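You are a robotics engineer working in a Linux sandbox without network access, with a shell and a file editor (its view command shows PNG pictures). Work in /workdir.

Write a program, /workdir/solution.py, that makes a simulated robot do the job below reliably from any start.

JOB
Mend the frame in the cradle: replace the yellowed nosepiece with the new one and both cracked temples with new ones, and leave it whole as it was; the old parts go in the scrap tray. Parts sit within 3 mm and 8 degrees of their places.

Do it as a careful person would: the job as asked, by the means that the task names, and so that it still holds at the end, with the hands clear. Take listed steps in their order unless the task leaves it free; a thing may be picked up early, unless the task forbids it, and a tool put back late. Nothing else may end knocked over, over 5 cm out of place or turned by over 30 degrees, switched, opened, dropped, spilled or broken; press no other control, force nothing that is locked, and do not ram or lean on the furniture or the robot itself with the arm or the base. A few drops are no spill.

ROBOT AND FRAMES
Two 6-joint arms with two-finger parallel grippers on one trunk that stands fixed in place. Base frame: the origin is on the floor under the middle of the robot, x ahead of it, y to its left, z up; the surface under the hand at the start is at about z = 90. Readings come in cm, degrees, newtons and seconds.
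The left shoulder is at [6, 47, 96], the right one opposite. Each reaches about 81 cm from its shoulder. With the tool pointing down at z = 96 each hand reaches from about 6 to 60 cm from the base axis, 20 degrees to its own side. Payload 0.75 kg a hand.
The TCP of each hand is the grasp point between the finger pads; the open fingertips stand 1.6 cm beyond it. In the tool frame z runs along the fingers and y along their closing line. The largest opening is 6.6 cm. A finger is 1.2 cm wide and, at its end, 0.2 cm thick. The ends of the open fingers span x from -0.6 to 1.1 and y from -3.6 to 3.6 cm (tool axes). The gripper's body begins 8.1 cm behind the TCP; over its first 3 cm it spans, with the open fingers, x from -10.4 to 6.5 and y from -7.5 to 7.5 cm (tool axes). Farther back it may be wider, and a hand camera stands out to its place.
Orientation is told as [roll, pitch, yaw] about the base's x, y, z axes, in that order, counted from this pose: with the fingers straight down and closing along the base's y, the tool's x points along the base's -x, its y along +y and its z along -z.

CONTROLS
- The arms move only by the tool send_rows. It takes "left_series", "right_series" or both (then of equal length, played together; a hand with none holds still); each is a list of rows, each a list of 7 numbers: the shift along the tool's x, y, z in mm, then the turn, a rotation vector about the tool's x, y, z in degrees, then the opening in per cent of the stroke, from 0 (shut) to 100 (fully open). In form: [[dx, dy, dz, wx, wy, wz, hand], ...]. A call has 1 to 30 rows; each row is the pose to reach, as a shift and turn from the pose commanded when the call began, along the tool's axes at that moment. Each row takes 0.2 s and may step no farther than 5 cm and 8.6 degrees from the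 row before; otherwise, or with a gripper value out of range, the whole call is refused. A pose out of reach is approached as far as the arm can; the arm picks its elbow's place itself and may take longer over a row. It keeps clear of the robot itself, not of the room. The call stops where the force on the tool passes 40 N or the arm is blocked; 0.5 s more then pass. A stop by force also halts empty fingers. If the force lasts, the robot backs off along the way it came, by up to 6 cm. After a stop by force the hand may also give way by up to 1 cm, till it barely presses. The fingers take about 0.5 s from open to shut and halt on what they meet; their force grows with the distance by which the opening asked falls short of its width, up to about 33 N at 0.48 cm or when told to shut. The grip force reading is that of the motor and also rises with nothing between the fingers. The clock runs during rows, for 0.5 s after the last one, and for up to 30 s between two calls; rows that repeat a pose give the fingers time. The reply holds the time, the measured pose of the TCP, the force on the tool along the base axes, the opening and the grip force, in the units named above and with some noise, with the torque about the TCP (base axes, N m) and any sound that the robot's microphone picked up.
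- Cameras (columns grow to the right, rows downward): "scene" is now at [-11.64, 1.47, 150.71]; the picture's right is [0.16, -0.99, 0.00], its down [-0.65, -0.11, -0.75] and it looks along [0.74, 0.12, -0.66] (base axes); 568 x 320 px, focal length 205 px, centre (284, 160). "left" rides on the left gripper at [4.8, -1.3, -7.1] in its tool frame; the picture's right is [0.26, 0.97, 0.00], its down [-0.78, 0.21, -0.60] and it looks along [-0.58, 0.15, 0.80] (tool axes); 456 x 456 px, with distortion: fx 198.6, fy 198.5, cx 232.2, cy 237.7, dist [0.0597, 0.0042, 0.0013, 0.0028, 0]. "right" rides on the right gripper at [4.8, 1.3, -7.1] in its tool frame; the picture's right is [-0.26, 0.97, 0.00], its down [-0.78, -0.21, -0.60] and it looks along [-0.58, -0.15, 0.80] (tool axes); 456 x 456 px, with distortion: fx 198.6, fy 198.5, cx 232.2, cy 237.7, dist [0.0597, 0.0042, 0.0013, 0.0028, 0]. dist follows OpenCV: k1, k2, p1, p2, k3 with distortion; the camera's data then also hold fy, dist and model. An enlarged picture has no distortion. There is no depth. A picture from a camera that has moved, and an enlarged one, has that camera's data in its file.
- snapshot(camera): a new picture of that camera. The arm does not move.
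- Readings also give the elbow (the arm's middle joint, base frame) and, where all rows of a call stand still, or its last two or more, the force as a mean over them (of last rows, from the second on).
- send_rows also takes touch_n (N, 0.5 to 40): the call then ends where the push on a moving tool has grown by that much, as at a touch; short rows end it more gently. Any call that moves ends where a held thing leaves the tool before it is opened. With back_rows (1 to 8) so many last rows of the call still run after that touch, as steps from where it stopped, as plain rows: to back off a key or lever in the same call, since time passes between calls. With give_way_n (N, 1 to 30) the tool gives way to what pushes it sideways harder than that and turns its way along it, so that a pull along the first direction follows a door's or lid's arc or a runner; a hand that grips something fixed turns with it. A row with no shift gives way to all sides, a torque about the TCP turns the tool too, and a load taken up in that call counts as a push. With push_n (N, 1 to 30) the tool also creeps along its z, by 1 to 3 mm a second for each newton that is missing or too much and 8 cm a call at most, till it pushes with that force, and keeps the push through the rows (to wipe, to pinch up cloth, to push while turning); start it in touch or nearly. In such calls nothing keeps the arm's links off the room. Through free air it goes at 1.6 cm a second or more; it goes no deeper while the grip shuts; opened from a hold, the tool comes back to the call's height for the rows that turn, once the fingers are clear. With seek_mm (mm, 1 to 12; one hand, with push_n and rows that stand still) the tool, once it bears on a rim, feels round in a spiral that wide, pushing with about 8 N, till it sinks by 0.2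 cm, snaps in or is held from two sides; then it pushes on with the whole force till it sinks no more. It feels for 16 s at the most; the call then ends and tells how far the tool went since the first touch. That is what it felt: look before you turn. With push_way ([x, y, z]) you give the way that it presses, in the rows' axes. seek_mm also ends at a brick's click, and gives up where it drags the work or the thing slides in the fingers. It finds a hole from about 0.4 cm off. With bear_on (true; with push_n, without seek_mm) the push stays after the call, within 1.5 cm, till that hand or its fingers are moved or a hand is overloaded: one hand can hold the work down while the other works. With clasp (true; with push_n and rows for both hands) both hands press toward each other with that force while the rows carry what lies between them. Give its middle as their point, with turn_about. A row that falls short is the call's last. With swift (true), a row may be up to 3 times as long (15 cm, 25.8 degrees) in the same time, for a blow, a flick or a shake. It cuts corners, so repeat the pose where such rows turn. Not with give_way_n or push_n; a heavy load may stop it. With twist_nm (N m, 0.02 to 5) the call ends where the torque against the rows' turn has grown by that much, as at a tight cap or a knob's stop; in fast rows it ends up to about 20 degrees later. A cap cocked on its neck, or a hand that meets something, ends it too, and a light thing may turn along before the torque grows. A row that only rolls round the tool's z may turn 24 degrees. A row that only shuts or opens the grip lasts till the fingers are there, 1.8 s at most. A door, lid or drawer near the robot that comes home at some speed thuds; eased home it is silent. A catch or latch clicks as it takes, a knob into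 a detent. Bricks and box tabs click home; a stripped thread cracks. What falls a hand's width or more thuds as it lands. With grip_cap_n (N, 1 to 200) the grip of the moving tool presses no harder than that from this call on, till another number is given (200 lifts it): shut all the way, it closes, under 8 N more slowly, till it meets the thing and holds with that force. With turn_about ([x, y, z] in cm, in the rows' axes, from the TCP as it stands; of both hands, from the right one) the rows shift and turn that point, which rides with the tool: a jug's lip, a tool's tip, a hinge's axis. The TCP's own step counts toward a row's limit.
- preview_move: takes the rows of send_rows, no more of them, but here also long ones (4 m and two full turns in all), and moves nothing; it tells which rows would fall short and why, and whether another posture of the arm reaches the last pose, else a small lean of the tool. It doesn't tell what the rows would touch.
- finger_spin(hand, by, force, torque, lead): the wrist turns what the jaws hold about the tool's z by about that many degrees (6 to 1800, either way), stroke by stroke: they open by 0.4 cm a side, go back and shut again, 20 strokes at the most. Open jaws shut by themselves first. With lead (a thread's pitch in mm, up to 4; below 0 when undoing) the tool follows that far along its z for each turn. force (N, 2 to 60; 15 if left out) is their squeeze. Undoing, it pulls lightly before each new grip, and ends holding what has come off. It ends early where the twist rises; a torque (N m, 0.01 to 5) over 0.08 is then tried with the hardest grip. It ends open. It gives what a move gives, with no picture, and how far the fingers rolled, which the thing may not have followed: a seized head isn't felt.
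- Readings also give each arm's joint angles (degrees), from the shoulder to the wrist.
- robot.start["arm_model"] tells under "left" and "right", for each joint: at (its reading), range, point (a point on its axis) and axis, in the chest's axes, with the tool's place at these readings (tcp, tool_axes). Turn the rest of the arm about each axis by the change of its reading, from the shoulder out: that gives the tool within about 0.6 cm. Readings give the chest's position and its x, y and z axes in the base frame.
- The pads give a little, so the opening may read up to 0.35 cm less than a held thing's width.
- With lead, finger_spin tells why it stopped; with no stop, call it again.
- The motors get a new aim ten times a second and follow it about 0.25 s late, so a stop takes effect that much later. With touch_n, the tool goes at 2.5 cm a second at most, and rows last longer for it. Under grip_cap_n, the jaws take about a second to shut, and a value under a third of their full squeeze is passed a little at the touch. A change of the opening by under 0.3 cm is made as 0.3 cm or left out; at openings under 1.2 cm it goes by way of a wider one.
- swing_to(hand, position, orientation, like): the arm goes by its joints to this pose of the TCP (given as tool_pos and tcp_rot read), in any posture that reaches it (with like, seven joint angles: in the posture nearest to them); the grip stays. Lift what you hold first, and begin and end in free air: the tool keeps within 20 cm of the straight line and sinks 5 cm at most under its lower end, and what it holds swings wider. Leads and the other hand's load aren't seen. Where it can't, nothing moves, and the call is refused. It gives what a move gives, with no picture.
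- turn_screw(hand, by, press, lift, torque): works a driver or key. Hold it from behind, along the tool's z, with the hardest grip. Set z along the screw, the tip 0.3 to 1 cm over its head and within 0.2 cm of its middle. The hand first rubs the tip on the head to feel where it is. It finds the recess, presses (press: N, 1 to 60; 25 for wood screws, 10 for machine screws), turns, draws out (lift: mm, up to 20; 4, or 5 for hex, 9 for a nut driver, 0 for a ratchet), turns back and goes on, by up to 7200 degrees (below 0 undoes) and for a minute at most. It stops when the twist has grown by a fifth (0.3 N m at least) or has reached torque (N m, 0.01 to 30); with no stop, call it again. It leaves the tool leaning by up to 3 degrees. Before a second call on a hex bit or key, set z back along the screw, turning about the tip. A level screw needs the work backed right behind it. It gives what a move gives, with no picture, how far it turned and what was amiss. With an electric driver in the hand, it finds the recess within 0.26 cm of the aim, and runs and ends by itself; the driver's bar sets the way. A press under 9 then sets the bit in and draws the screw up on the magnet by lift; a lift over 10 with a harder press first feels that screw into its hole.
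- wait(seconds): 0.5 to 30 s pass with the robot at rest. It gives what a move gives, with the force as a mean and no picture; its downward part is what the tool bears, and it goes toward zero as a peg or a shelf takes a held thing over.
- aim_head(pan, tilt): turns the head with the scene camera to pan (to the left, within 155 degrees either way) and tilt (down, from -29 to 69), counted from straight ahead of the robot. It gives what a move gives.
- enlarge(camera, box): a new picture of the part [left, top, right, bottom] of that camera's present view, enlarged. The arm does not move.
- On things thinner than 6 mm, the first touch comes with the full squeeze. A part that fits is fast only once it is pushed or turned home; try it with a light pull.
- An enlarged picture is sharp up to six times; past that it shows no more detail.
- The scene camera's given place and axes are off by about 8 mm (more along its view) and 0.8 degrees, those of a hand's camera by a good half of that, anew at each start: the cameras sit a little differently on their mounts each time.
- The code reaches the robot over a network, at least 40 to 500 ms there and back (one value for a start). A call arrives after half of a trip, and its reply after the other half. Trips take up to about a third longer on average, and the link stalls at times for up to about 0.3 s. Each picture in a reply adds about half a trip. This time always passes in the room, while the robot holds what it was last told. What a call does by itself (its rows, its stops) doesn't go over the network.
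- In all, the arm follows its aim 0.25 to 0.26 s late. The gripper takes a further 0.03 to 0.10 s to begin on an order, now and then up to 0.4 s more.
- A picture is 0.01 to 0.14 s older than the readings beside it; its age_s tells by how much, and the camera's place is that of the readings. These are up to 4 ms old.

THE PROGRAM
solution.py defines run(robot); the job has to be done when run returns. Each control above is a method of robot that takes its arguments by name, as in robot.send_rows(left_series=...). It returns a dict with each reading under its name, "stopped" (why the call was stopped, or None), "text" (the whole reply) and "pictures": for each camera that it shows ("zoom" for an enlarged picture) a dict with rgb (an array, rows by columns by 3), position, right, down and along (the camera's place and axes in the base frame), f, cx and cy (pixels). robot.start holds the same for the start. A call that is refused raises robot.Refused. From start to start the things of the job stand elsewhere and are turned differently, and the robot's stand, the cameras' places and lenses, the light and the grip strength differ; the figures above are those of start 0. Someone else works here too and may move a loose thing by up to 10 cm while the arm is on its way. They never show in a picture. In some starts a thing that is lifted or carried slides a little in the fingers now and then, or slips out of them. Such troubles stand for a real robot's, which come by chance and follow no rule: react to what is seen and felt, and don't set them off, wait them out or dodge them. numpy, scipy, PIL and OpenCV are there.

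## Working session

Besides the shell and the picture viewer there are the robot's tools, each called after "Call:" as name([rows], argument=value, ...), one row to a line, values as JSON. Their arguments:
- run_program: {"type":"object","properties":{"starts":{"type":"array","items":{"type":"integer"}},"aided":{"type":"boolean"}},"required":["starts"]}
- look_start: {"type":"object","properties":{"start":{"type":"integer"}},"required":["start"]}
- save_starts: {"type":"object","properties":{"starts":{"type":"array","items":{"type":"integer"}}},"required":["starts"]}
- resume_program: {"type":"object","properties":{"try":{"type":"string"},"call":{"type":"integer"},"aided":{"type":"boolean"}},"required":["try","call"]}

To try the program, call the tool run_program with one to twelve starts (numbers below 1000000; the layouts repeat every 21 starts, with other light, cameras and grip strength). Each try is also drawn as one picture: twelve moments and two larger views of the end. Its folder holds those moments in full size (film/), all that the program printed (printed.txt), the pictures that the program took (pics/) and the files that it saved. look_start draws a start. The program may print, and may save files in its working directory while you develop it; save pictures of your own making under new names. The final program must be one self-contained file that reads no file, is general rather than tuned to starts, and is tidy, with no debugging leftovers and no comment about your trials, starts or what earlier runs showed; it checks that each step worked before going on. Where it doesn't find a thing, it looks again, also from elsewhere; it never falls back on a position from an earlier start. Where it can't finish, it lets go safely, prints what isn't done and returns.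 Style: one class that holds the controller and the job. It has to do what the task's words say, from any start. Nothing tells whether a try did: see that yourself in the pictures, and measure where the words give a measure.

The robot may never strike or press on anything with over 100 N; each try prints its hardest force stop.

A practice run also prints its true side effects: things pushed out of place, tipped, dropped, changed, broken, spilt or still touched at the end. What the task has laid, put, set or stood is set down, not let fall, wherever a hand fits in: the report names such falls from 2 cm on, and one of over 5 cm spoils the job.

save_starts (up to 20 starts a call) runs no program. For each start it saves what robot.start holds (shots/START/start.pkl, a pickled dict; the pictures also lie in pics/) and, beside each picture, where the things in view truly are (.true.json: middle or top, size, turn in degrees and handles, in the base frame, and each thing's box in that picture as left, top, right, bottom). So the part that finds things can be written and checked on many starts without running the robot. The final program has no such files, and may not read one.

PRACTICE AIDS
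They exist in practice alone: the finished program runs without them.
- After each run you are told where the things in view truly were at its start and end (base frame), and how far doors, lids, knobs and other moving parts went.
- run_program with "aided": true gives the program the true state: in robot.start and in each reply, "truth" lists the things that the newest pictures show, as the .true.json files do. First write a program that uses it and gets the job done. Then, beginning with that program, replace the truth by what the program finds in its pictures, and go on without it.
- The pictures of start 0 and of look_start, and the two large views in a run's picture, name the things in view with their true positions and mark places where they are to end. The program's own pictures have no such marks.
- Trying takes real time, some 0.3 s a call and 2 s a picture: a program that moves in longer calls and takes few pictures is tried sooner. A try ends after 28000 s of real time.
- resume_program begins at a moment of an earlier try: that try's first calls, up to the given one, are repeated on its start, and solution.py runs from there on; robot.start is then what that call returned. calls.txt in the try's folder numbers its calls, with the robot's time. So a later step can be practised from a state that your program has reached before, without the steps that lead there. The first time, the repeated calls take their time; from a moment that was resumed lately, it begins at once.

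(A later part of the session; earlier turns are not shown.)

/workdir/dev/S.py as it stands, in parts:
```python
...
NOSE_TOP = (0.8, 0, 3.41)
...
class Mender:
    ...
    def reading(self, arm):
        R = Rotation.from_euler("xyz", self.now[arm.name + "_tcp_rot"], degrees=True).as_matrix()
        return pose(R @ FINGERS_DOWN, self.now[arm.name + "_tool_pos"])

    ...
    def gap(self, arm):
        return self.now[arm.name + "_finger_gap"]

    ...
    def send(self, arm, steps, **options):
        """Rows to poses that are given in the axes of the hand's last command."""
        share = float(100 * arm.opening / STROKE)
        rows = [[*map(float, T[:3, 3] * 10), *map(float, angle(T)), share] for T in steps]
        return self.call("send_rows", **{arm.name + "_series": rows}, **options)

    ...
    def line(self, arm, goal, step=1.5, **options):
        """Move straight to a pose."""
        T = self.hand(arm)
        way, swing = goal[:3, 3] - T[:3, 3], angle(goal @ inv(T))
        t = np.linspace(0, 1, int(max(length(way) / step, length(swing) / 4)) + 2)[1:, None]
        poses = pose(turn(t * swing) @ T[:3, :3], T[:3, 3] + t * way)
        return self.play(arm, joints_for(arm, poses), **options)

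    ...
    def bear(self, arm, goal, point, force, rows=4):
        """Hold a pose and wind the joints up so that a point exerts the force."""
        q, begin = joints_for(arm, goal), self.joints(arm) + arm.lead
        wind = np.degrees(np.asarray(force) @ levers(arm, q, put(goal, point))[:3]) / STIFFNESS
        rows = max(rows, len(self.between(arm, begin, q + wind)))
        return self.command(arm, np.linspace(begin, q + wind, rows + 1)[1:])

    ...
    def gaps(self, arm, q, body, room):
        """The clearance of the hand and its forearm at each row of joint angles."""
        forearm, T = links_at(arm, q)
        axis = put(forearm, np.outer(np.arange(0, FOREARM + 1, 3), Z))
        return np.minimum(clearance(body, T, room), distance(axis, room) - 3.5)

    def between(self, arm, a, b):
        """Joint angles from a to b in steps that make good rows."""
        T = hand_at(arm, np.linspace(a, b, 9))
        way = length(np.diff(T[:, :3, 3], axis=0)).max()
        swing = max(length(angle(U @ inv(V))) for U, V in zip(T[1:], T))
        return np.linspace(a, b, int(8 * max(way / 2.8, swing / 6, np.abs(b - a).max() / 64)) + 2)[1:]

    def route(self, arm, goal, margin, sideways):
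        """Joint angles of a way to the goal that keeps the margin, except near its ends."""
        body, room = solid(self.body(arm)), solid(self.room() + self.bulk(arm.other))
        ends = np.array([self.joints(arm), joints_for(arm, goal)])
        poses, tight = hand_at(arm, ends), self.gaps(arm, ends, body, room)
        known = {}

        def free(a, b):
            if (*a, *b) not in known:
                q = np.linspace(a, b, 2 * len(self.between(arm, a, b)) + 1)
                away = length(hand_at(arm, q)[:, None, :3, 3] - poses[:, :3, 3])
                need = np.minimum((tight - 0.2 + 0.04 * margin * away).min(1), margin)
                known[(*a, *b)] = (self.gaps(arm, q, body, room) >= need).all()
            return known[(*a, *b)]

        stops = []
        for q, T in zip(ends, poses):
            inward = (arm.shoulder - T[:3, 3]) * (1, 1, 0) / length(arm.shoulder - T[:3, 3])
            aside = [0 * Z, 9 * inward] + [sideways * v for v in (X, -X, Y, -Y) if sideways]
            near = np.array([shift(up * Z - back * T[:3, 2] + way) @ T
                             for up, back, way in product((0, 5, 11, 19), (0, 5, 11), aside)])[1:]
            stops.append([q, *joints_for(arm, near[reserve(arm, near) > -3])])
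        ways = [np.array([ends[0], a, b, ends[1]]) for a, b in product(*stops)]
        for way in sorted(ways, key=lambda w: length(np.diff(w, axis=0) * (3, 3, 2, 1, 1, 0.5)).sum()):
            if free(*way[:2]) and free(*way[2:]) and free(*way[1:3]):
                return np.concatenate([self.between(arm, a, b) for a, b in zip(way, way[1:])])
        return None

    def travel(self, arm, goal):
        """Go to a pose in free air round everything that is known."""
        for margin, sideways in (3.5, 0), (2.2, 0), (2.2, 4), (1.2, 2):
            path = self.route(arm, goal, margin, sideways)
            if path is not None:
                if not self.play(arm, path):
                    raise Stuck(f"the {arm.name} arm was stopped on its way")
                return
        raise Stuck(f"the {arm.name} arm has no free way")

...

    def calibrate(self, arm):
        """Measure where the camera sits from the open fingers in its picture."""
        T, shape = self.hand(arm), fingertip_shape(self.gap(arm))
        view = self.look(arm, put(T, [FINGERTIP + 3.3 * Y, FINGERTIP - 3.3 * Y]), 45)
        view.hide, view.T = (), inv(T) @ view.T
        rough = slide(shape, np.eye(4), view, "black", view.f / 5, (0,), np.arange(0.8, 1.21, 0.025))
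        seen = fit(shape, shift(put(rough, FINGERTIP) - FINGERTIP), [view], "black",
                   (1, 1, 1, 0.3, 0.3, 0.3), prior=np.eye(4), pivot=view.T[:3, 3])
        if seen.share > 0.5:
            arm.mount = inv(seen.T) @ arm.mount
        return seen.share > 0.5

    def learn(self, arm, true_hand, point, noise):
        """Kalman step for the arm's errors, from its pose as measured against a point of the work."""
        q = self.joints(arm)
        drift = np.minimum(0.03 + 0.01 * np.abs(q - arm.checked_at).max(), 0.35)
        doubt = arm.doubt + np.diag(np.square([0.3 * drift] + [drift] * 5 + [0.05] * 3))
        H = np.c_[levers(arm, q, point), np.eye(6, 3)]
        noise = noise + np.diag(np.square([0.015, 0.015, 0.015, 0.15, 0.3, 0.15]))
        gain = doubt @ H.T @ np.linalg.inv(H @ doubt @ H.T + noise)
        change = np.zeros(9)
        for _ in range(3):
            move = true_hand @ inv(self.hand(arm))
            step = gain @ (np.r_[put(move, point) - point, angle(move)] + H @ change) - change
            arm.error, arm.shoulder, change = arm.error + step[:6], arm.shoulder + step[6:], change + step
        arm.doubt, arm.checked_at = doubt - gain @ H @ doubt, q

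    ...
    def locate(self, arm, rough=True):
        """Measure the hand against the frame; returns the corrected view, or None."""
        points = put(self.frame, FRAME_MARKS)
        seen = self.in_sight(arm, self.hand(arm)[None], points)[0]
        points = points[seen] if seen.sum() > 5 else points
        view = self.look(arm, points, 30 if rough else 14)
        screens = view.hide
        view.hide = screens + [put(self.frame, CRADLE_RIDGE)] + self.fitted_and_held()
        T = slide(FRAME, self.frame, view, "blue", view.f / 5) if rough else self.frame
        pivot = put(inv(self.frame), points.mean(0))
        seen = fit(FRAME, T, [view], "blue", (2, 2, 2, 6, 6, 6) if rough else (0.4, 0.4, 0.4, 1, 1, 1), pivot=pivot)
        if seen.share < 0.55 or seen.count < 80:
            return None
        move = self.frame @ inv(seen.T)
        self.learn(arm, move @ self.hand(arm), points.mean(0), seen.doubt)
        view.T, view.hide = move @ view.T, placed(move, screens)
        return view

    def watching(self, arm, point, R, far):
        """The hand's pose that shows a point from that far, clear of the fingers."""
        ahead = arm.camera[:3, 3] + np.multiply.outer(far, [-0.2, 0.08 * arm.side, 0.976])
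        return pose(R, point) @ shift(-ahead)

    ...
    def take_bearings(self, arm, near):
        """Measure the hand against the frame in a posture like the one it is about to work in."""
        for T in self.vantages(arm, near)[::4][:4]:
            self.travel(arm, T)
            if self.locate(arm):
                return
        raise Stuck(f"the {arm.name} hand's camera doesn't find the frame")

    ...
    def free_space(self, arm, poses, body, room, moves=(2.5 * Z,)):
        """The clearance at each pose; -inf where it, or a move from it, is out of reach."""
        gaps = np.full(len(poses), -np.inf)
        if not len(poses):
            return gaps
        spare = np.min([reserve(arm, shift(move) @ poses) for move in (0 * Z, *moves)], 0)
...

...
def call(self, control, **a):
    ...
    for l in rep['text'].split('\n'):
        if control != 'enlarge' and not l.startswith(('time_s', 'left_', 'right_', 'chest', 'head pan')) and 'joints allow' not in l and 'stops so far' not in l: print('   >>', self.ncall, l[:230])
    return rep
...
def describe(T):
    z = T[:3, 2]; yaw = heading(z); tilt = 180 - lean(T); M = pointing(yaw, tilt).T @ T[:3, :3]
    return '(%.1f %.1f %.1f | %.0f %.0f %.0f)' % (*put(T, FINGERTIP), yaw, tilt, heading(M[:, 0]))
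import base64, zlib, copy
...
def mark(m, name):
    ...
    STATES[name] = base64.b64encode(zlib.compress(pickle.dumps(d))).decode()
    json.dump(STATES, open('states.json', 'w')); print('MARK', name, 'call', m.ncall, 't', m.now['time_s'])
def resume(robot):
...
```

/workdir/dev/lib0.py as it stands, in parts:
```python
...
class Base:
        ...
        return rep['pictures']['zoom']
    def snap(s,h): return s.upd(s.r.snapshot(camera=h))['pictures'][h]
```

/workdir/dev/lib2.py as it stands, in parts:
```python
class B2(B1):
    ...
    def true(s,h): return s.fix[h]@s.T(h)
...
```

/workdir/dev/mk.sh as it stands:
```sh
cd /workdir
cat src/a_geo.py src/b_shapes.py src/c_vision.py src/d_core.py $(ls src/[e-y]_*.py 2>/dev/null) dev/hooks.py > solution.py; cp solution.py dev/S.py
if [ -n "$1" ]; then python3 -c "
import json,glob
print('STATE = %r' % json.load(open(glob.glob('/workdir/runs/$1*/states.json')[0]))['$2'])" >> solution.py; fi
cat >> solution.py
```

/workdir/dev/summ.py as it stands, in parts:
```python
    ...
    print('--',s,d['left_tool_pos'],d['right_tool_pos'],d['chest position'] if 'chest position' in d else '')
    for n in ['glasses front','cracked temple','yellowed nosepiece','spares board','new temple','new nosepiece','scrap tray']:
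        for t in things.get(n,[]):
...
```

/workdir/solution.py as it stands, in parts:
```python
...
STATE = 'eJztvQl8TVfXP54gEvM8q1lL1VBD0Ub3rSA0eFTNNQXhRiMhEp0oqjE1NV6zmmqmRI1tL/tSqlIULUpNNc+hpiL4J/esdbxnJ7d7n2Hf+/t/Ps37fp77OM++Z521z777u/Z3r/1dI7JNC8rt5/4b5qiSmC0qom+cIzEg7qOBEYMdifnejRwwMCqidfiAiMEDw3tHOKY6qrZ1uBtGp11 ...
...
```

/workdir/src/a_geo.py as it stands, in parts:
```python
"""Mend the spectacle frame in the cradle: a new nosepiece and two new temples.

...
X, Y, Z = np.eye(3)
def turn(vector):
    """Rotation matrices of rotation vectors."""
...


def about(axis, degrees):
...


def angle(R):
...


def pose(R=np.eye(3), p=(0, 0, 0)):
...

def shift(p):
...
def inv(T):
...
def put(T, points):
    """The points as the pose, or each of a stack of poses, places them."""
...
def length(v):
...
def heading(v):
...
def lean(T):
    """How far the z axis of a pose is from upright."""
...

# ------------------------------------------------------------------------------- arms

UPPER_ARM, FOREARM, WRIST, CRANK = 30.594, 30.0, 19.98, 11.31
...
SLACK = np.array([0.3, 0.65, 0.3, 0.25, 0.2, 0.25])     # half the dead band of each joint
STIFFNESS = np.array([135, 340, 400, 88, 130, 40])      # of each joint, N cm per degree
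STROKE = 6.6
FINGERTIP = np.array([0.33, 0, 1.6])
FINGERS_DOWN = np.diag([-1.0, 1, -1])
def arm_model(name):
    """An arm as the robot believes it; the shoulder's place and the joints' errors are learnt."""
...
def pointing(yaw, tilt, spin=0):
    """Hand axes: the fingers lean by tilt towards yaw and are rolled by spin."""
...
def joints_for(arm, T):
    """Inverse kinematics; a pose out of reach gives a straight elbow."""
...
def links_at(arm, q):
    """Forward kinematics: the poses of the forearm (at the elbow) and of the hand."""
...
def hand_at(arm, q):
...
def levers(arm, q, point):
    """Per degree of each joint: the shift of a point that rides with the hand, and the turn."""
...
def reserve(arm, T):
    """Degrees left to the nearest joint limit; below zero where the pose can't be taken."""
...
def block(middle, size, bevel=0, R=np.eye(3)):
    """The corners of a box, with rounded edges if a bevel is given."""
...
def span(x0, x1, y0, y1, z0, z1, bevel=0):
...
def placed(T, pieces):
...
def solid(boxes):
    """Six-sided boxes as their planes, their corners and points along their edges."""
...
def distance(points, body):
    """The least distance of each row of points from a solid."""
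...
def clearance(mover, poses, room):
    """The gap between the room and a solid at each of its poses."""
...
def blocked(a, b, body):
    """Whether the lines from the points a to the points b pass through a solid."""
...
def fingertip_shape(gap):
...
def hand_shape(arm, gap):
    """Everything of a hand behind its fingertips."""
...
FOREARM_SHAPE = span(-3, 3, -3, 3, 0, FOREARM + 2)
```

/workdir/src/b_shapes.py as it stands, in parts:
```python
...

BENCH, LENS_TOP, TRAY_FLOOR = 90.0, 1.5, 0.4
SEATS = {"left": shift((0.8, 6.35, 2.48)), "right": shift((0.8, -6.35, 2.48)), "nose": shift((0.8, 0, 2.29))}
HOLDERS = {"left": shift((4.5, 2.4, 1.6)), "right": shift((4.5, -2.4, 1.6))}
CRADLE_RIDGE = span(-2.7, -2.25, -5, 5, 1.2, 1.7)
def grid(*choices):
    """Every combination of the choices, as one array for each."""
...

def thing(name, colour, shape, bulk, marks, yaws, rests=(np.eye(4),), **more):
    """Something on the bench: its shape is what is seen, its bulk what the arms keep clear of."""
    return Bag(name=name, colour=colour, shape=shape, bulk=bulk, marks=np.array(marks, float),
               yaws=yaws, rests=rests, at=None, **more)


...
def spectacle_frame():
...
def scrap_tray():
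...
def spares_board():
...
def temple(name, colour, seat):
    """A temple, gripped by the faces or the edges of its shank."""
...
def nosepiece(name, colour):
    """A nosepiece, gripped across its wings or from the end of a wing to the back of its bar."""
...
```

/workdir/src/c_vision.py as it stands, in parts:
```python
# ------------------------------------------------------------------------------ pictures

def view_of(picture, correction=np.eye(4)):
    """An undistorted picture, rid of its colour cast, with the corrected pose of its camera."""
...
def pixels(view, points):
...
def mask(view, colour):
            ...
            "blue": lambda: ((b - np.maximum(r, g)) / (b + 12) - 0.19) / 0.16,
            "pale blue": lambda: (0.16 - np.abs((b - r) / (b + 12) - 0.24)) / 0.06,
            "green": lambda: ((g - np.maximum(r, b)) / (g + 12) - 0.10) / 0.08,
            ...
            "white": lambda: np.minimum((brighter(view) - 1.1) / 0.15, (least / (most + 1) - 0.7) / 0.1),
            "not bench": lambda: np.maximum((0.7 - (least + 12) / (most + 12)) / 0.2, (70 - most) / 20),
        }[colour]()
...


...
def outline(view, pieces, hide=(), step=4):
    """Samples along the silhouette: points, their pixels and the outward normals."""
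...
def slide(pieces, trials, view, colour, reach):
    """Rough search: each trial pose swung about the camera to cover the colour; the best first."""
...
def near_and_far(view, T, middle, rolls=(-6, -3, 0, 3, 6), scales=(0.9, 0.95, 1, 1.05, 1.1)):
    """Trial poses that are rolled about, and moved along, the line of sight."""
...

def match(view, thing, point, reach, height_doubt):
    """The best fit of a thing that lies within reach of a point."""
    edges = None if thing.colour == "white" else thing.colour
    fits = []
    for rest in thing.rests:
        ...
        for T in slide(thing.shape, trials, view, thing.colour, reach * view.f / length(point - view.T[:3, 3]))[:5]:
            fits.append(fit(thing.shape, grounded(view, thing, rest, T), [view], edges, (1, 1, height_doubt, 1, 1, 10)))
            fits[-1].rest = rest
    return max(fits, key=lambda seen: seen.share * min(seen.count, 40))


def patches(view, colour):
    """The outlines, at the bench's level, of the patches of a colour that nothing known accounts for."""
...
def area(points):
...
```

```bash
cd /workdir; cp -r src /tmp/src_mid; rm src/e_job.py
python3 - <<'E'
import re
s=open('src/b_shapes.py').read()
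s=s.replace('''    return Bag(name=name, colour=colour, shape=shape, bulk=bulk, marks=np.array(marks, float),
               yaws=yaws, rests=rests, at=None, **more)''','''    return Bag(name=name, colour=colour, shape=shape, bulk=bulk, marks=np.array(marks, float),
               yaws=yaws, rests=rests, rest=rests[0], at=None, place="bench", **more)''')
open('src/b_shapes.py','w').write(s)
E
cat > src/d_core.py <<'E'

# ------------------------------------------------------------------------------- the job


class Mender:
    """The controller and the job.  A step that goes wrong raises RuntimeError and is tried again."""

    def __init__(self, robot):
        self.robot = robot
        self.now = dict(robot.start)
        self.lenses = dict(robot.start["pictures"])
        self.sounds = ""
        self.left, self.right = self.arms = [arm_model(name) for name in ("left", "right")]
        for arm, other in zip(self.arms, self.arms[::-1]):
            arm.other, arm.believed = other, arm_model(arm.name)
            arm.doubt = np.diag(np.square([1.5, 1, 1.2, 3, 2, 2, 1, 1, 0.3]))   # of errors and shoulder
            arm.checked_at = self.joints(arm)       # joint angles at the last measurement
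            arm.mount = np.eye(4)                   # error of the camera's place in the hand
            arm.slack = SLACK.copy()
            arm.lead = np.zeros(6)                  # how far each joint's command is ahead
            arm.opening = STROKE
            arm.load = None                         # the part in the hand
        self.frame, self.tray, self.board = spectacle_frame(), scrap_tray(), spares_board()
        self.old = [temple("cracked left temple", "pale blue", "left"),
                    temple("cracked right temple", "pale blue", "right"), nosepiece("yellowed nosepiece", "yellow")]
        self.new = [nosepiece("new nosepiece", "white"),
                    temple("new right temple", "blue", "right"), temple("new left temple", "blue", "left")]
        self.parts = self.old + self.new
        for part, place in zip(self.parts, ("seat", "seat", "seat", "bench", "board", "board")):
            part.place = place
        self.bench = Bag(name="bench", at=shift(BENCH * Z), bulk=[span(15, 100, -90, 90, -10, 0)])
        self.clutter = Bag(name="clutter", at=shift(BENCH * Z), bulk=[span(24, 100, -90, 90, 0, 16)])

    # ---- readings

    def call(self, control, **arguments):
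        reply = getattr(self.robot, control)(**arguments)
        self.now.update(reply)
        self.sounds += "".join(line for line in reply["text"].splitlines() if line.startswith("heard"))
        for arm in self.arms:
            if arm.load and self.gap(arm) < EMPTY:
                part = self.unload(arm, "bench")
                part.at, arm.lead = None, np.zeros(6) if reply.get("stopped") else arm.lead
                raise RuntimeError(f"the {part.name} slipped out of the {arm.name} hand")
        return reply

    def reading(self, arm):
        R = Rotation.from_euler("xyz", self.now[arm.name + "_tcp_rot"], degrees=True).as_matrix()
        return pose(R @ FINGERS_DOWN, self.now[arm.name + "_tool_pos"])

    def joints(self, arm):
        return joints_for(arm.believed, self.reading(arm))

    def hand(self, arm):
        return hand_at(arm, self.joints(arm))

    def gap(self, arm):
        return self.now[arm.name + "_finger_gap"]

    def held(self, arm):
        """The pose of the part in a hand."""
        return self.hand(arm) @ arm.load.in_hand

    def load(self, arm, part):
        part.in_hand = inv(self.hand(arm)) @ part.at
        arm.load, part.at, part.place = part, None, "hand"

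    def unload(self, arm, place):
        part = arm.load
        part.at, part.place, arm.load = self.held(arm), place, None
        return part

    def seat(self, part):
        return self.frame.at @ SEATS[part.seat]

    # ---- motion

    def send(self, arm, steps, **options):
        """Rows to poses that are given in the axes of the hand's last command."""
        share = float(100 * arm.opening / STROKE)
        rows = [[*map(float, T[:3, 3] * 10), *map(float, angle(T)), share] for T in steps]
        return self.call("send_rows", **{arm.name + "_series": rows}, **options)

    def command(self, arm, aims, **options):
        """Command these joint angles, one set to a row; tells whether nothing stopped them."""
        origin = hand_at(arm.believed, self.joints(arm) + arm.lead)
        reply = self.send(arm, inv(origin) @ hand_at(arm.believed, np.array(aims)), **options)
        arm.lead = np.zeros(6) if reply["stopped"] else aims[-1] - self.joints(arm)
        return not reply["stopped"]

    def play(self, arm, path, free=True, **options):
        """Follow joint angles, commanding each joint ahead by its dead band, which free moves learn."""
        for part in np.array_split(path, (len(path) + 29) // 30):
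            begin, before = self.joints(arm), arm.lead
            lead, anchor, aims = before, begin, []
            for q in part:
                moves = np.abs(q - anchor) > (0.04, 0.04, 0.05, 0.1, 0.1, 0.1)
                lead = np.where(moves, np.sign(q - anchor) * arm.slack, lead)
                anchor = np.where(moves, q, anchor)
                aims.append(anchor + lead)
            if not self.command(arm, aims, **options):
                return False
            end = self.joints(arm)
            went = (end - begin) * np.sign(lead) > 0.15
            if free and np.abs(end - begin).max() < 12:
                short = np.clip((anchor - end) * np.sign(lead), -0.5, 0.5)
                turned = went & (lead * before < -0.8 * arm.slack ** 2)
                arm.slack = np.clip(arm.slack + 0.15 * turned * short, 0.4 * SLACK, 2 * SLACK)
            arm.lead = np.clip(np.where(went, lead * 2, arm.lead), -arm.slack, arm.slack)
        return True

    def line(self, arm, goal, step=1.5, **options):
        """Move straight to a pose."""
        T = self.hand(arm)
        way, swing = goal[:3, 3] - T[:3, 3], angle(goal @ inv(T))
        t = np.linspace(0, 1, int(max(length(way) / step, length(swing) / 4)) + 2)[1:, None]
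        poses = pose(turn(t * swing) @ T[:3, :3], T[:3, 3] + t * way)
        return self.play(arm, joints_for(arm, poses), **options)

    def settle(self, arm, goal, within, tries=2):
        """Move straight to a pose and correct until the fingertips are there."""
        for _ in range(tries):
            if not self.line(arm, goal):
                raise RuntimeError(f"the {arm.name} hand was stopped on its way")
            if length(put(self.hand(arm), FINGERTIP) - put(goal, FINGERTIP)) < within:
                return

    def bear(self, arm, goal, point, force, rows=2):
        """Hold a pose and wind the joints up so that a point exerts the force."""
        q, begin = joints_for(arm, goal), self.joints(arm) + arm.lead
        wind = np.degrees(force @ levers(arm, q, put(goal, point))[:3]) / STIFFNESS
        rows = max(rows, len(self.between(arm, begin, q + wind)))
        return self.command(arm, np.linspace(begin, q + wind, rows + 1)[1:])

    def relax(self, arm):
        self.bear(arm, self.hand(arm), FINGERTIP, 0 * Z, 3)

    def fingers(self, arm, opening):
        if opening != arm.opening:
            arm.opening = opening
            self.send(arm, [np.eye(4)] * 2)

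    # ---- keeping clear

    def body(self, arm, opening=None):
        """The boxes of a hand, of its fingertips and of its load, in the hand's axes."""
        opening = self.gap(arm) if opening is None else opening
        load = placed(arm.load.in_hand, arm.load.bulk) if arm.load else []
        return hand_shape(arm, opening) + fingertip_shape(opening) + load

    def bulk(self, arm, T=None, opening=None):
        """The boxes of a hand and its forearm in the room."""
        forearm, T = links_at(arm, self.joints(arm) if T is None else joints_for(arm, T))
        return placed(T, self.body(arm, opening)) + [put(forearm, FOREARM_SHAPE)]

    def room(self, *without):
        things = [self.bench, self.clutter, self.frame, self.tray, self.board, *self.parts]
        return boxes_of([thing for thing in things if all(thing is not other for other in without)])

    def gaps(self, arm, q, body, room):
        """The clearance of the hand and its forearm at each row of joint angles."""
        forearm, T = links_at(arm, q)
        axis = put(forearm, np.outer(np.arange(0, FOREARM + 1, 3), Z))
        return np.minimum(clearance(body, T, room), distance(axis, room) - 3.5)

    def free_space(self, arm, poses, body, room, moves=()):
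        """The clearance at each pose; -inf where it, or a move from it, is out of reach."""
        gaps = np.full(len(poses), -np.inf)
        if len(poses):
            good = np.min([reserve(arm, shift(move) @ poses) for move in (0 * Z, *moves)], 0) > 1
            if good.any():
                gaps[good] = self.gaps(arm, joints_for(arm, poses[good]), solid(body), solid(room))
        return gaps

    def between(self, arm, a, b):
        """Joint angles from a to b in steps that make good rows."""
        T = hand_at(arm, np.linspace(a, b, 9))
        way = length(np.diff(T[:, :3, 3], axis=0)).max()
        swing = max(length(angle(U @ inv(V))) for U, V in zip(T[1:], T))
        return np.linspace(a, b, int(8 * max(way / 2.8, swing / 6, np.abs(b - a).max() / 64)) + 2)[1:]

    def route(self, arm, goal, margin, sideways):
        """Joint angles of a way to the goal that keeps the margin, except near its ends."""
        body, room = solid(self.body(arm)), solid(self.room() + self.bulk(arm.other))
        ends = np.array([self.joints(arm), joints_for(arm, goal)])
        poses, tight = hand_at(arm, ends), self.gaps(arm, ends, body, room)
        known = {}

        def free(a, b):
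            if (*a, *b) not in known:
                q = np.linspace(a, b, 2 * len(self.between(arm, a, b)) + 1)
                away = length(hand_at(arm, q)[:, None, :3, 3] - poses[:, :3, 3])
                need = np.minimum((tight - 0.2 + 0.04 * margin * away).min(1), margin)
                known[(*a, *b)] = (self.gaps(arm, q, body, room) >= need).all()
            return known[(*a, *b)]

        stops = []
        for q, T in zip(ends, poses):
            inward = (arm.shoulder - T[:3, 3]) * (1, 1, 0) / length(arm.shoulder - T[:3, 3])
            aside = [0 * Z, 9 * inward] + [sideways * v for v in (X, -X, Y, -Y) if sideways]
            near = np.array([shift(up * Z - back * T[:3, 2] + way) @ T
                             for up, back, way in product((0, 5, 11, 19), (0, 5, 11), aside)])[1:]
            stops.append([q, *joints_for(arm, near[reserve(arm, near) > -3])])
        ways = [np.array([ends[0], a, b, ends[1]]) for a, b in product(*stops)]
        for way in sorted(ways, key=lambda w: length(np.diff(w, axis=0) * (3, 3, 2, 1, 1, 0.5)).sum()):
            if free(*way[:2]) and free(*way[2:]) and free(*way[1:3]):
                return np.concatenate([self.between(arm, a, b) for a, b in zip(way, way[1:])])
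        return None

    def travel(self, arm, goal):
        """Go to a pose in free air round everything that is known."""
        for margin, sideways in (3.5, 0), (2.2, 0), (2.2, 4), (1.2, 2):
            path = self.route(arm, goal, margin, sideways)
            if path is not None:
                if not self.play(arm, path):
                    raise RuntimeError(f"the {arm.name} arm was stopped on its way")
                return
        raise RuntimeError(f"the {arm.name} arm has no free way")

    def park(self, *arms):
        """Take the hands out of the way and out of the head's view."""
        for arm in arms:
            T = pose(pointing(-45 * arm.side, 10), (26, 38 * arm.side, BENCH + 28))
            if length(self.hand(arm)[:3, 3] - T[:3, 3]) > 6:
                self.travel(arm, T)
E
cat > src/e_see.py <<'E'

    # ---- seeing

    def enlarge(self, camera, uv, border):
        size = np.array(self.lenses[camera]["rgb"].shape[1::-1])
        low, high = np.clip(uv.min(0), 0, size), np.clip(uv.max(0), 0, size)
        half = size / 2 * np.clip(((high - low + 2 * border) / size).max(), 1 / 6, 1)
        middle = np.clip((low + high) / 2, half, size - half)
        box = [int(v) for v in np.r_[middle - half, middle + half]]
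        return self.call("enlarge", camera=camera, box=box)["pictures"]["zoom"]

    def look(self, arm, points, border=14):
        """An enlarged picture that takes in the points, from a hand or (with None) from the head."""
        if arm is None:
            view = view_of(self.enlarge("scene", pixels(view_of(self.lenses["scene"]), points), border / 2))
            view.hide = self.bulk(self.left) + self.bulk(self.right)
            return view
        lens, T = self.lenses[arm.name], self.hand(arm)
        local = put(inv(T @ arm.mount @ arm.camera), points)
        uv = local[:, :2] / np.maximum(local[:, 2:], 0.5)
        uv = uv * (1 + lens["dist"][0] * np.minimum((uv * uv).sum(1, keepdims=True), 3))
        picture = self.enlarge(arm.name, uv * lens["f"] + (lens["cx"], lens["cy"]), border)
        view = view_of(picture, T @ arm.mount @ inv(self.reading(arm)))
        mine, theirs = self.bulk(arm), self.bulk(arm.other)
        view.hide = mine[:2] + mine[7:9] + theirs[:9]
        return view

    def in_sight(self, arm, poses, points, screens):
        """For each pose of a hand, which of the points its camera sees past the screens."""
        camera, own = arm.mount @ arm.camera, self.body(arm)
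        local = put(inv(poses @ camera), points)
        return ((np.abs(local[..., :2]) < 0.98 * local[..., 2:]).all(-1)
                & ~blocked(camera[:3, 3], put(inv(poses), points), solid(own[:3] + own[7:9]))
                & ~blocked((poses @ camera)[:, None, :3, 3], points, solid(screens)))

    def watching(self, arm, point, R, far):
        """The hand's pose that shows a point from that far, clear of the fingers."""
        ahead = arm.camera[:3, 3] + np.multiply.outer(far, [-0.2, 0.08 * arm.side, 0.976])
        return pose(R, point) @ shift(-ahead)

    def small_things(self, *without):
        """The boxes of the parts, loose, fitted or held."""
        things = [part for part in self.parts if all(part is not other for other in without)]
        return boxes_of(things) + [box for arm in self.arms if arm.load for box in self.bulk(arm)[9:-1]]

    # ---- measuring the hands

    def calibrate(self, arm):
        """Measure where the camera sits from the open fingers in its picture."""
        T, shape = self.hand(arm), fingertip_shape(self.gap(arm))
        view = self.look(arm, put(T, [FINGERTIP + 3.3 * Y, FINGERTIP - 3.3 * Y]), 45)
        view.hide, view.T = [], inv(T) @ view.T
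        trials = near_and_far(view, np.eye(4), FINGERTIP, (0,), np.arange(0.8, 1.21, 0.025))
        rough = slide(shape, trials, view, "black", view.f / 5)[0]
        seen = fit(shape, shift(put(rough, FINGERTIP) - FINGERTIP), [view], "black",
                   (1, 1, 1, 0.3, 0.3, 0.3), prior=np.eye(4), pivot=view.T[:3, 3])
        if seen.share > 0.5:
            arm.mount = inv(seen.T) @ arm.mount
        return seen.share > 0.5

    def learn(self, arm, true_hand, point, noise):
        """Kalman step for the arm's errors, from its pose as measured against a point of the work."""
        q = self.joints(arm)
        drift = np.minimum(0.03 + 0.01 * np.abs(q - arm.checked_at).max(), 0.35)
        doubt = arm.doubt + np.diag(np.square([0.3 * drift] + [drift] * 5 + [0.05] * 3))
        H = np.c_[levers(arm, q, point), np.eye(6, 3)]
        noise = noise + np.diag(np.square([0.015, 0.015, 0.015, 0.15, 0.3, 0.15]))
        gain = doubt @ H.T @ np.linalg.inv(H @ doubt @ H.T + noise)
        change = np.zeros(9)
        for _ in range(3):
            move = true_hand @ inv(self.hand(arm))
            step = gain @ (np.r_[put(move, point) - point, angle(move)] + H @ change) - change
            arm.error, arm.shoulder, change = arm.error + step[:6], arm.shoulder + step[6:], change + step
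        arm.doubt, arm.checked_at = doubt - gain @ H @ doubt, q

    def frame_in_sight(self, arm, poses, screens):
        points = put(self.frame.at, self.frame.marks)
        return self.in_sight(arm, poses, points, self.room(self.bench, self.frame) + screens)

    def locate(self, arm, rough=True):
        """Measure the hand against the frame; returns the corrected view, or None."""
        frame = self.frame
        seen = self.frame_in_sight(arm, self.hand(arm)[None], self.bulk(arm.other))[0]
        marks = frame.marks[seen] if seen.sum() > 5 else frame.marks
        view = self.look(arm, put(frame.at, marks), 30 if rough else 14)
        T, screens, middle = frame.at, view.hide, put(frame.at, marks.mean(0))
        view.hide = screens + [put(T, CRADLE_RIDGE)] + self.small_things()
        if rough:
            T = slide(frame.shape, near_and_far(view, T, middle), view, "blue", view.f / 5)[0]
        seen = fit(frame.shape, T, [view], "blue", (2, 2, 2, 6, 6, 6) if rough else (0.4, 0.4, 0.4, 1, 1, 1),
                   pivot=marks.mean(0))
        if seen.share < 0.55 or seen.count < 80:
            return None
        move = frame.at @ inv(seen.T)
        self.learn(arm, move @ self.hand(arm), middle, seen.doubt)
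        view.T, view.hide = move @ view.T, placed(move, screens)
        return view

    def take_bearings(self, arm, near):
        """Measure the hand against the frame in a posture like the one it is about to work in."""
        back, up, aside, pitch = grid((3, 6, 9, 13), (0, 2.5, 6), (0, -4, 4), (0, -15, 15))
        R = near[:3, :3] @ about(Y, pitch)
        poses = pose(R, near[:3, 3] - back[:, None] * R[..., 2] + np.outer(up, Z) + aside[:, None] * R[..., 1])
        gaps = self.free_space(arm, poses, self.body(arm), self.room() + self.bulk(arm.other))
        shown = self.frame_in_sight(arm, poses, self.bulk(arm.other)).mean(1)
        merit = (np.minimum(shown, 0.7) + 0.1 * np.minimum(gaps, 3)
                 - 0.008 * length(poses[:, :3, 3] - near[:3, 3]) - 0.004 * np.abs(pitch))
        for T in spread_out(poses, np.where(gaps > 1.2, merit, -np.inf), 4):
            self.travel(arm, T)
            if self.locate(arm):
                return
        raise RuntimeError(f"the {arm.name} hand's camera doesn't find the frame")

    def first_bearings(self, arm):
        """Measure the hand against the frame from so high up that its unknown error does no harm."""
        yaw, tilt, far = grid(range(-90, 91, 15), range(0, 61, 10), (28, 33))
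        poses = self.watching(arm, put(self.frame.at, LENS_TOP * Z), pointing(yaw, tilt), far)
        gaps = self.free_space(arm, poses, self.body(arm), self.room() + self.bulk(arm.other))
        shown = self.frame_in_sight(arm, poses, self.bulk(arm.other)).mean(1)
        merit = shown + 0.2 * np.minimum(gaps, 6) - 0.01 * far - 0.02 * np.maximum(15 - reserve(arm, poses), 0)
        for T in spread_out(poses, np.where(gaps > 3.5, merit, -np.inf), 4):
            self.travel(arm, T)
            if self.locate(arm):
                return
        raise RuntimeError(f"the {arm.name} hand's camera doesn't find the frame")

    # ---- finding things

    def note(self, thing, seen):
        """Take over the pose of a thing, and of the parts that it carries, if it was seen well."""
        if seen.share < thing.sure or seen.count < 15:
            return False
        thing.at, thing.rest = seen.T, getattr(seen, "rest", thing.rest)
        for part in self.parts:
            if part.place == "seat" and thing is self.frame:
                part.at = self.seat(part)
            if part.place == "board" and thing is self.board:
                part.at = thing.at @ HOLDERS[part.seat]
        return True

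    def close_up(self, arm, thing, points):
        view = self.look(arm, points)
        view.hide += self.small_things(thing)
        return view

    def recognise(self, arm, thing, reach=0):
        """Look whether a thing is where it was, or within reach of there."""
        points, doubt = put(thing.at, thing.marks), 0.3 if arm else 0.02
        view = self.close_up(arm, thing, np.concatenate([points + reach * way for way in (X, -X, Y, -Y)]))
        if reach:
            return self.note(thing, match(view, thing, points.mean(0), reach, doubt))
        return self.note(thing, fit(thing.shape, thing.at, [view], edge_colour(thing), (0.5, 0.5, doubt, 1, 1, 5)))

    def scan(self, arm, thing, points):
        """Look for a thing wherever its colour shows among the points."""
        view = self.look(arm, points, 0)
        view.hide += self.room(thing, self.bench, self.clutter, self.tray) + self.small_things(thing)
        size = area(put(thing.rest, np.concatenate(thing.shape)))
        spots = [patch for patch in patches(view, thing.colour) if 0.1 < area(patch) / size < 8]
        radius = length(thing.marks - thing.marks.mean(0)).max()
        best = Bag(share=0, count=0)
        for patch in sorted(spots, key=lambda patch: abs(np.log(area(patch) / size)))[:6]:
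            middle = (patch.min(0) + patch.max(0)) / 2
            view = self.close_up(arm, thing, middle + (radius + 1) * np.array([X, -X, Y, -Y]))
            seen = match(view, thing, middle, 1 + radius / 2, 0.3 if arm else 0.02)
            best = max(best, seen, key=worth)
            if best.share > thing.sure + 0.2:
                break
        return self.note(thing, best)

    def work_place(self):
        """The corners of the part of the bench where things are looked for."""
        x, y, z = grid((-1, 1), (-1, 1), (BENCH,))
        if self.frame.at is None:
            return np.c_[42 + 18 * x, 45 * y, z]
        return np.c_[17 * x, 32 * y, 0 * z] + self.frame.at[:3, 3]

    def overviews(self, arm, points, far):
        """Poses from which a hand's camera looks steeply down on the points, the best first."""
        yaw, tilt, spin, far = grid(range(-150, 181, 30), range(0, 51, 10), (0, 180), (far, 1.3 * far, 1.7 * far))
        poses = self.watching(arm, points.mean(0), pointing(yaw, tilt, spin), far)
        gaps = self.free_space(arm, poses, self.body(arm), self.room() + self.bulk(arm.other))
        poses, gaps = poses[gaps > 1.5], gaps[gaps > 1.5]
        sight = (poses @ arm.camera)[:, :3, 3] - points.mean(0)
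        screens = [box for box in self.room(self.bench) if distance(points[None], solid([box]))[0] > 0.2]
        shown = self.in_sight(arm, poses, points, screens).mean(1)
        return spread_out(poses, 2 * shown + 2 * sight[:, 2] / length(sight) - 0.02 * length(sight)
                          + 0.1 * np.minimum(gaps, 4) - 0.002 * np.abs(joints_for(arm, poses) - self.joints(arm)).max(1), 3)

    def search(self, thing):
        """Look for a thing all over the work place: from the head, then from the hands."""
        self.park(*self.arms)
        thing.at = None
        if self.scan(None, thing, self.work_place()):
            return
        for y, x in product((0, -12, 12, -24, 24), (7, -7)):
            points = self.frame.at[:3, 3] + np.c_[grid((x - 8, x + 8), (y - 8, y + 8), (0,)).T]
            for arm in sorted(self.arms, key=lambda arm: length(arm.shoulder - points.mean(0)))[:1]:
                self.park(arm.other)
                for T in self.overviews(arm, points, 24)[:1]:
                    self.travel(arm, T)
                    if self.scan(arm, thing, points):
                        return
        raise RuntimeError(f"the {thing.name} isn't found")

    def inspect(self, arm, thing):
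        """Measure a thing from close by with the hand that is to take from it."""
        self.park(arm.other)
        points = put(thing.at, thing.marks)
        for T in self.overviews(arm, points, 13 + length(points - points.mean(0)).max()):
            self.travel(arm, T)
            if self.recognise(arm, thing, 1.5):
                return True
            if self.scan(arm, thing, points.mean(0) + 12 * np.array([X, -X, Y, -Y])):
                return False
        self.search(thing)
        return False

    def survey(self):
        """Get to know the cameras, the arms and the bench."""
        known = [self.calibrate(arm) for arm in self.arms]
        self.park(*self.arms)
        for tilt in 50, 40, 58:
            self.call("aim_head", pan=0, tilt=tilt)
            self.lenses["scene"] = self.call("snapshot", camera="scene")["pictures"]["scene"]
            if self.scan(None, self.frame, self.work_place()):
                break
        else:
            raise RuntimeError("the frame isn't found")
        for thing in self.board, self.tray, self.new[0]:
            self.scan(None, thing, self.work_place())
        self.map_clutter()
        for arm, calibrated in zip(self.arms, known):
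            if not calibrated and not self.calibrate(arm):
                raise RuntimeError(f"the {arm.name} hand's camera doesn't find its fingers")
            self.first_bearings(arm)
            self.park(arm)

    def map_clutter(self):
        """Box in whatever else lies behind the cradle, and keep out of the back of the bench."""
        x, y, _ = self.frame.at[:3, 3]
        view = self.look(None, np.c_[grid((x + 5, x + 24), (y - 40, y + 40), (BENCH,)).T], 0)
        view.hide += self.room(self.bench, self.clutter) + [put(self.tray.at, self.tray.shape[0])] * (self.tray.at is not None)
        self.clutter.bulk = [span(x + 24, 100, -90, 90, 0, 30)]
        for patch in patches(view, "not bench"):
            patch = patch[(patch[:, 0] > x + 6) & (patch[:, 0] < x + 30) & (np.abs(patch[:, 1] - y) < 45)]
            if len(patch) > 2 and area(patch) > 5:
                middle, size, yaw = cv2.minAreaRect(patch[:, :2].astype("f4"))
                self.clutter.bulk.append(block((*middle, 2.5), (*size, 5), 0, about(Z, yaw)))
E
python3 - <<'E'
s=open('/workdir/src/b_shapes.py').read()
s=s.replace('''BENCH, LENS_TOP, TRAY_FLOOR = 90.0, 1.5, 0.4''','''BENCH, LENS_TOP, NOSE_TOP, TRAY_FLOOR = 90.0, 1.5, 3.41, 0.4''')
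s=s.replace('''def thing(name, colour, shape, bulk, marks, yaws, rests=(np.eye(4),), **more):
    """Something on the bench: its shape is what is seen, its bulk what the arms keep clear of."""
    return Bag(name=name, colour=colour, shape=shape, bulk=bulk, marks=np.array(marks, float),
               yaws=yaws, rests=rests, rest=rests[0], at=None, place="bench", **more)
''','''def thing(name, colour, shape, bulk, marks, yaws, rests=(np.eye(4),), sure=0.5, **more):
    """Something on the bench: its shape is what is seen, its bulk what the arms keep clear of.

    Marks are points to aim cameras at, yaws and rests the ways in which it may lie, and sure is
    the share of its outline that has to match.
    """
    return Bag(name=name, colour=colour, shape=shape, bulk=bulk, marks=np.array(marks, float),
               yaws=yaws, rests=rests, rest=rests[0], sure=sure, at=None, **more)


def boxes_of(things):
    return [box for thing in things if thing.at is not None for box in placed(thing.at, thing.bulk)]
''')
open('/workdir/src/b_shapes.py','w').write(s)
s=open('/workdir/src/a_geo.py').read()
s=s.replace('STROKE = 6.6\n','STROKE, EMPTY = 6.6, 0.12                               # openings of the fingers\n')
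s=s.replace('''# ------------------------------------------------------------------------------- arms
''','''def spread_out(poses, merit, count):
    """The best few poses that aren't much alike."""
    chosen = []
    while len(chosen) < count and (merit > -np.inf).any():
        chosen.append(poses[merit.argmax()])
        unlike = length(put(poses, -8 * Z[None])[:, 0] - put(chosen[-1], -8 * Z))
        merit = np.where(unlike > 3.5, merit, -np.inf)
    return chosen


# ------------------------------------------------------------------------------- arms
''')
open('/workdir/src/a_geo.py','w').write(s)
s=open('/workdir/src/c_vision.py').read()
s=s.replace('''def match(view, thing, point, reach, height_doubt):
    """The best fit of a thing that lies within reach of a point."""
    edges = None if thing.colour == "white" else thing.colour
''','''def edge_colour(thing):
    """White is too like the bench to tell edges by."""
    return None if thing.colour == "white" else thing.colour


def worth(seen):
    return seen.share * min(seen.count, 40)


def match(view, thing, point, reach, height_doubt):
    """The best fit of a thing that lies within reach of a point."""
''').replace('[view], edges, (1, 1','[view], edge_colour(thing), (1, 1').replace('return max(fits, key=lambda seen: seen.share * min(seen.count, 40))','return max(fits, key=worth)')
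open('/workdir/src/c_vision.py','w').write(s)
E
cat > dev/hooks.py <<'E'


# ---- development hooks
import pickle, json, time, base64, zlib, traceback
from PIL import Image
np.set_printoptions(precision=2, suppress=True, linewidth=170)
QUIET = [0]
_call = Mender.call
def call(self, control, **a):
    self.ncall = getattr(self, 'ncall', 0) + 1
    class R:
        def __getattr__(s, n):
            def f(**k):
                rep = getattr(robot, n)(**k)
                if 'zoom' in rep.get('pictures', {}): self.pic = rep['pictures']['zoom']
                for l in rep['text'].split('\n'):
                    if n not in ('enlarge', 'snapshot') and not l.startswith(('time_s', 'left_', 'right_', 'chest', 'head pan')) and 'joints allow' not in l and 'stops so far' not in l: log('   >>', self.ncall, l[:170])
                return rep
            return f
    robot = self.robot; self.robot = R()
    try: return _call(self, control, **a)
    finally: self.robot = robot
Mender.call = call
LOGF = []
def log(*a):
    if not LOGF: LOGF.append(open('log.txt', 'w') if CUR and hasattr(CUR[-1].robot, 'send_rows') else None)
    print(*a, file=LOGF[0], flush=True)
_fit = fit
def fit(*a, **k):
    r = _fit(*a, **k); fit.last = (round(float(r.share), 2), int(r.count)); return r
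fit.last = None
def draw(view, pieces, im=None, col=(255, 0, 0)):
    im = np.clip(view.image, 0, 255).astype('u1') if im is None else im
    for u in outline(view, pieces, getattr(view, 'hide', ()), 3)[1]: im[int(round(u[1])), int(round(u[0]))] = col
    return im
def describe(T):
    z = T[:3, 2]; yaw = heading(z); tilt = 180 - lean(T); M = pointing(yaw, tilt).T @ T[:3, :3]
    return '(%.1f %.1f %.1f | %.0f %.0f %.0f)' % (*put(T, FINGERTIP), yaw, tilt, heading(M[:, 0]))
def where(T): return None if T is None else '(%.2f %.2f %.2f | yaw %.0f lean %.0f)' % (*T[:3, 3], heading(T[:3, 0]), lean(T))
STATES = {}; CUR = []
def mark(m, name):
    d = {k: v for k, v in m.__dict__.items() if k not in ('robot', 'now', 'pic', 'lenses', 'views')}
    d['lenses'] = {k: {**p, 'rgb': np.zeros(p['rgb'].shape[:2] + (3,), 'u1')} for k, p in m.lenses.items()}
    STATES[name] = (m.ncall, base64.b64encode(zlib.compress(pickle.dumps(slim(d)))).decode())
    json.dump(STATES, open('states.json', 'w')); log('MARK', name, 'call', m.ncall, 't', m.now['time_s'], 'cpu %.0f' % time.process_time())
KEEP = ('at', 'place', 'rest', 'in_hand')
def slim(d):
    out = {k: d[k] for k in ('lenses', 'sounds', 'ncall')}
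    out['things'] = [{k: getattr(t, k) for k in KEEP if hasattr(t, k)} for t in (d['frame'], d['tray'], d['board'], *d['parts'])]
    out['clutter'] = d['clutter'].bulk
    out['arms'] = [{**{k: v for k, v in a.__dict__.items() if k not in ('other', 'load')}, 'load': a.load and a.load.name} for a in d['arms']]
    return out
def resume(robot):
    d = pickle.loads(zlib.decompress(base64.b64decode(STATE[1])))
    m = Mender(Bag(start={**robot.start, 'pictures': d['lenses']})); m.robot = robot; m.sounds, m.ncall, m.clutter.bulk = d['sounds'], d['ncall'], d['clutter']
    for t, v in zip((m.frame, m.tray, m.board, *m.parts), d['things']): t.__dict__.update(v)
    for a, v in zip(m.arms, d['arms']): a.__dict__.update(v); a.load = next((p for p in m.parts if p.name == v['load']), None)
    return m
_init = Mender.__init__
def init(self, robot): _init(self, robot); self.ncall = 0; CUR.append(self)
Mender.__init__ = init
def run(robot):
    try: test(robot)
    except Exception:
        print(traceback.format_exc()[-900:])
    m = CUR[-1]; mark(m, 'end'); pickle.dump({k: v for k, v in m.now.items() if k != 'pictures'}, open('now.pkl', 'wb'))
def wrap(name, after=None, before=None):
    if not hasattr(Mender, name): return
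    f = getattr(Mender, name)
    def g(self, *a, **k):
        if before: before(self, *a, **k)
        r = f(self, *a, **k)
        if after: after(self, r, *a, **k)
        return r
    setattr(Mender, name, g)
wrap('note', lambda m, r, t, seen: log('  note', m.ncall, t.name, r, '%.2f %d' % (seen.share, seen.count), where(getattr(seen, 'T', None))))
wrap('calibrate', lambda m, r, a: log('  calibrate', a.name, fit.last, a.mount[:3, 3], angle(a.mount)))
wrap('locate', before=lambda m, a, rough=True: setattr(a, 'was', put(m.hand(a), FINGERTIP)),
     after=lambda m, r, a, rough=True: log('  locate', m.ncall, a.name, r is not None, fit.last, put(m.hand(a), FINGERTIP) - a.was))
wrap('travel', before=lambda m, a, T: log('  travel', m.ncall + 1, a.name, describe(T)))
VERB = [0]
E
cat > dev/lay.py <<'E'
import sys,json,glob; sys.path.insert(0,'/workdir/dev')
from S import *
import S
def things(s):
    T={}
    for f in glob.glob(f'/workdir/shots/{s}/pics/*.true.json'):
        for t in json.load(open(f))['things']:
            if 'centre' in t and not any(u['centre']==t['centre'] for u in T.get(t['name'],[])): T.setdefault(t['name'],[]).append(t)
    return T
def ended(run,name='end'):
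    d=glob.glob(f'/workdir/runs/{run}*')[0]; S.STATE=json.load(open(d+'/states.json'))[name]
    return S.resume(Bag(start=pickle.load(open(d+'/now.pkl','rb'))))
E
bash dev/mk.sh <<'E'
def test(robot):
    m=Mender(robot); m.survey()
    for t in (m.frame,m.tray,m.board,m.new[0]): print(t.name,where(t.at))
    print([(b.min(0)[:2].round().tolist(),b.max(0)[:2].round().tolist()) for b in m.clutter.bulk[1:]])
E
python3 -c "
import sys; sys.path.insert(0,'dev')
from lay import *
m=Mender(Bag(start=pickle.load(open('shots/0/start.pkl','rb')))); print(len(m.room()))"
```

```text
2
```

Call:
run_program(starts=[0])

```text
start 0: the program ran to its end; ended at 43 s after 27 calls; force stops 0; side effects: none; picture: runs/022_start0/film.png
truly, at the start (base frame, cm): glasses front middle [40.0, -1.0, 91.8], turned -90.0 degrees; new nosepiece middle [49.3, -25.4, 90.6], turned 81.0 degrees; new temple middle [39.6, -15.2, 97.9], turned -103.0 degrees; new temple middle [38.5, -19.9, 97.9], turned -103.0 degrees; cracked temple middle [39.9, 5.4, 98.9], turned -90.0 degrees; cracked temple middle [39.9, -7.3, 98.9], turned -90.0 degrees; scrap tray top [39.5, 17.5, 90.4], turned -90.0 degrees; spares board middle [35.6, -16.8, 91.7], turned -103.0 degrees; scrap tray middle [39.5, 17.5, 91.7], turned -90.0 degrees; blue round glasses left temple middle [55.4, -14.5, 92.9], turned to 0.0 degrees (shut 85.0, open 0.0); optical screwdriver middle [54.7, 17.4, 90.5], turned -84.0 degrees; glasses middle [62.0, -22.0, 92.5], turned 0.0 degrees; job tray middle [62.0, -14.0, 92.1], turned 0.0 degrees; right bench top drawer middle [41.6, -2.0, 77.3], slid to -0.0 (shut 0.0, open 29.0); black glasses case lid middle [57.0, 36.0, 94.6], turned to -0.0 degrees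 (shut 0.0, open 105.0); blue round glasses right temple middle [68.6, -14.5, 92.9], turned to 0.0 degrees (shut 85.0, open 0.0)
truly, at the end (base frame, cm): glasses front middle [40.0, -1.0, 91.8], turned -90.0 degrees; new nosepiece middle [49.3, -25.4, 90.6], turned 81.0 degrees; new temple middle [39.6, -15.2, 97.9], turned -103.0 degrees; new temple middle [38.5, -19.9, 97.9], turned -103.0 degrees; yellowed nosepiece middle [40.2, -1.0, 92.6], turned -90.0 degrees; cracked temple middle [39.9, 5.4, 98.9], turned -90.0 degrees; cracked temple middle [39.9, -7.3, 98.9], turned -90.0 degrees; scrap tray top [39.5, 17.5, 90.4], turned -90.0 degrees; spares board middle [35.6, -16.8, 91.7], turned -103.0 degrees; scrap tray middle [39.5, 17.5, 91.7], turned -90.0 degrees; black glasses case lid middle [57.0, 36.0, 94.6], turned to -0.0 degrees (shut 0.0, open 105.0); glasses case middle [57.0, 36.0, 91.4], turned -90.0 degrees; glasses middle [54.0, 57.4, 92.1], turned -84.0 degrees
truly, parts that move: blue round glasses left temple turns from 85 (shut) to 0 (open) degrees: 0 at the start, 0 to 0 on the way, 0 at the end; right bench top drawer slides from 0 (shut) to 290 (open) mm: -0 at the start, -0 to -0 on the way, -0 at the end; black glasses case lid turns from 0 (shut) to 105 (open) degrees: -0 at the start, -0 to -0 on the way, -0 at the end; blue round glasses right temple turns from 85 (shut) to 0 (open) degrees: 0 at the start, 0 to 0 on the way, 0 at the end; right bench third drawer slides from 0 (shut) to 290 (open) mm: 0 at the start, 0 to 0 on the way, 0 at the end
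frame (41.44 -0.88 90.00 | yaw -0 lean 1)
scrap tray (41.02 17.90 90.00 | yaw -0 lean 1)
spares board (36.73 -16.91 90.00 | yaw -14 lean 1)
new nosepiece (50.27 -25.84 90.52 | yaw 174 lean 20)
[([56.0, 16.0], [58.0, 22.0]), ([52.0, 27.0], [68.0, 45.0]), ([64.0, 1.0], [72.0, 11.0]), ([48.0, -39.0], [71.0, -30.0]), ([55.0, -28.0], [71.0, -2.0])]
```

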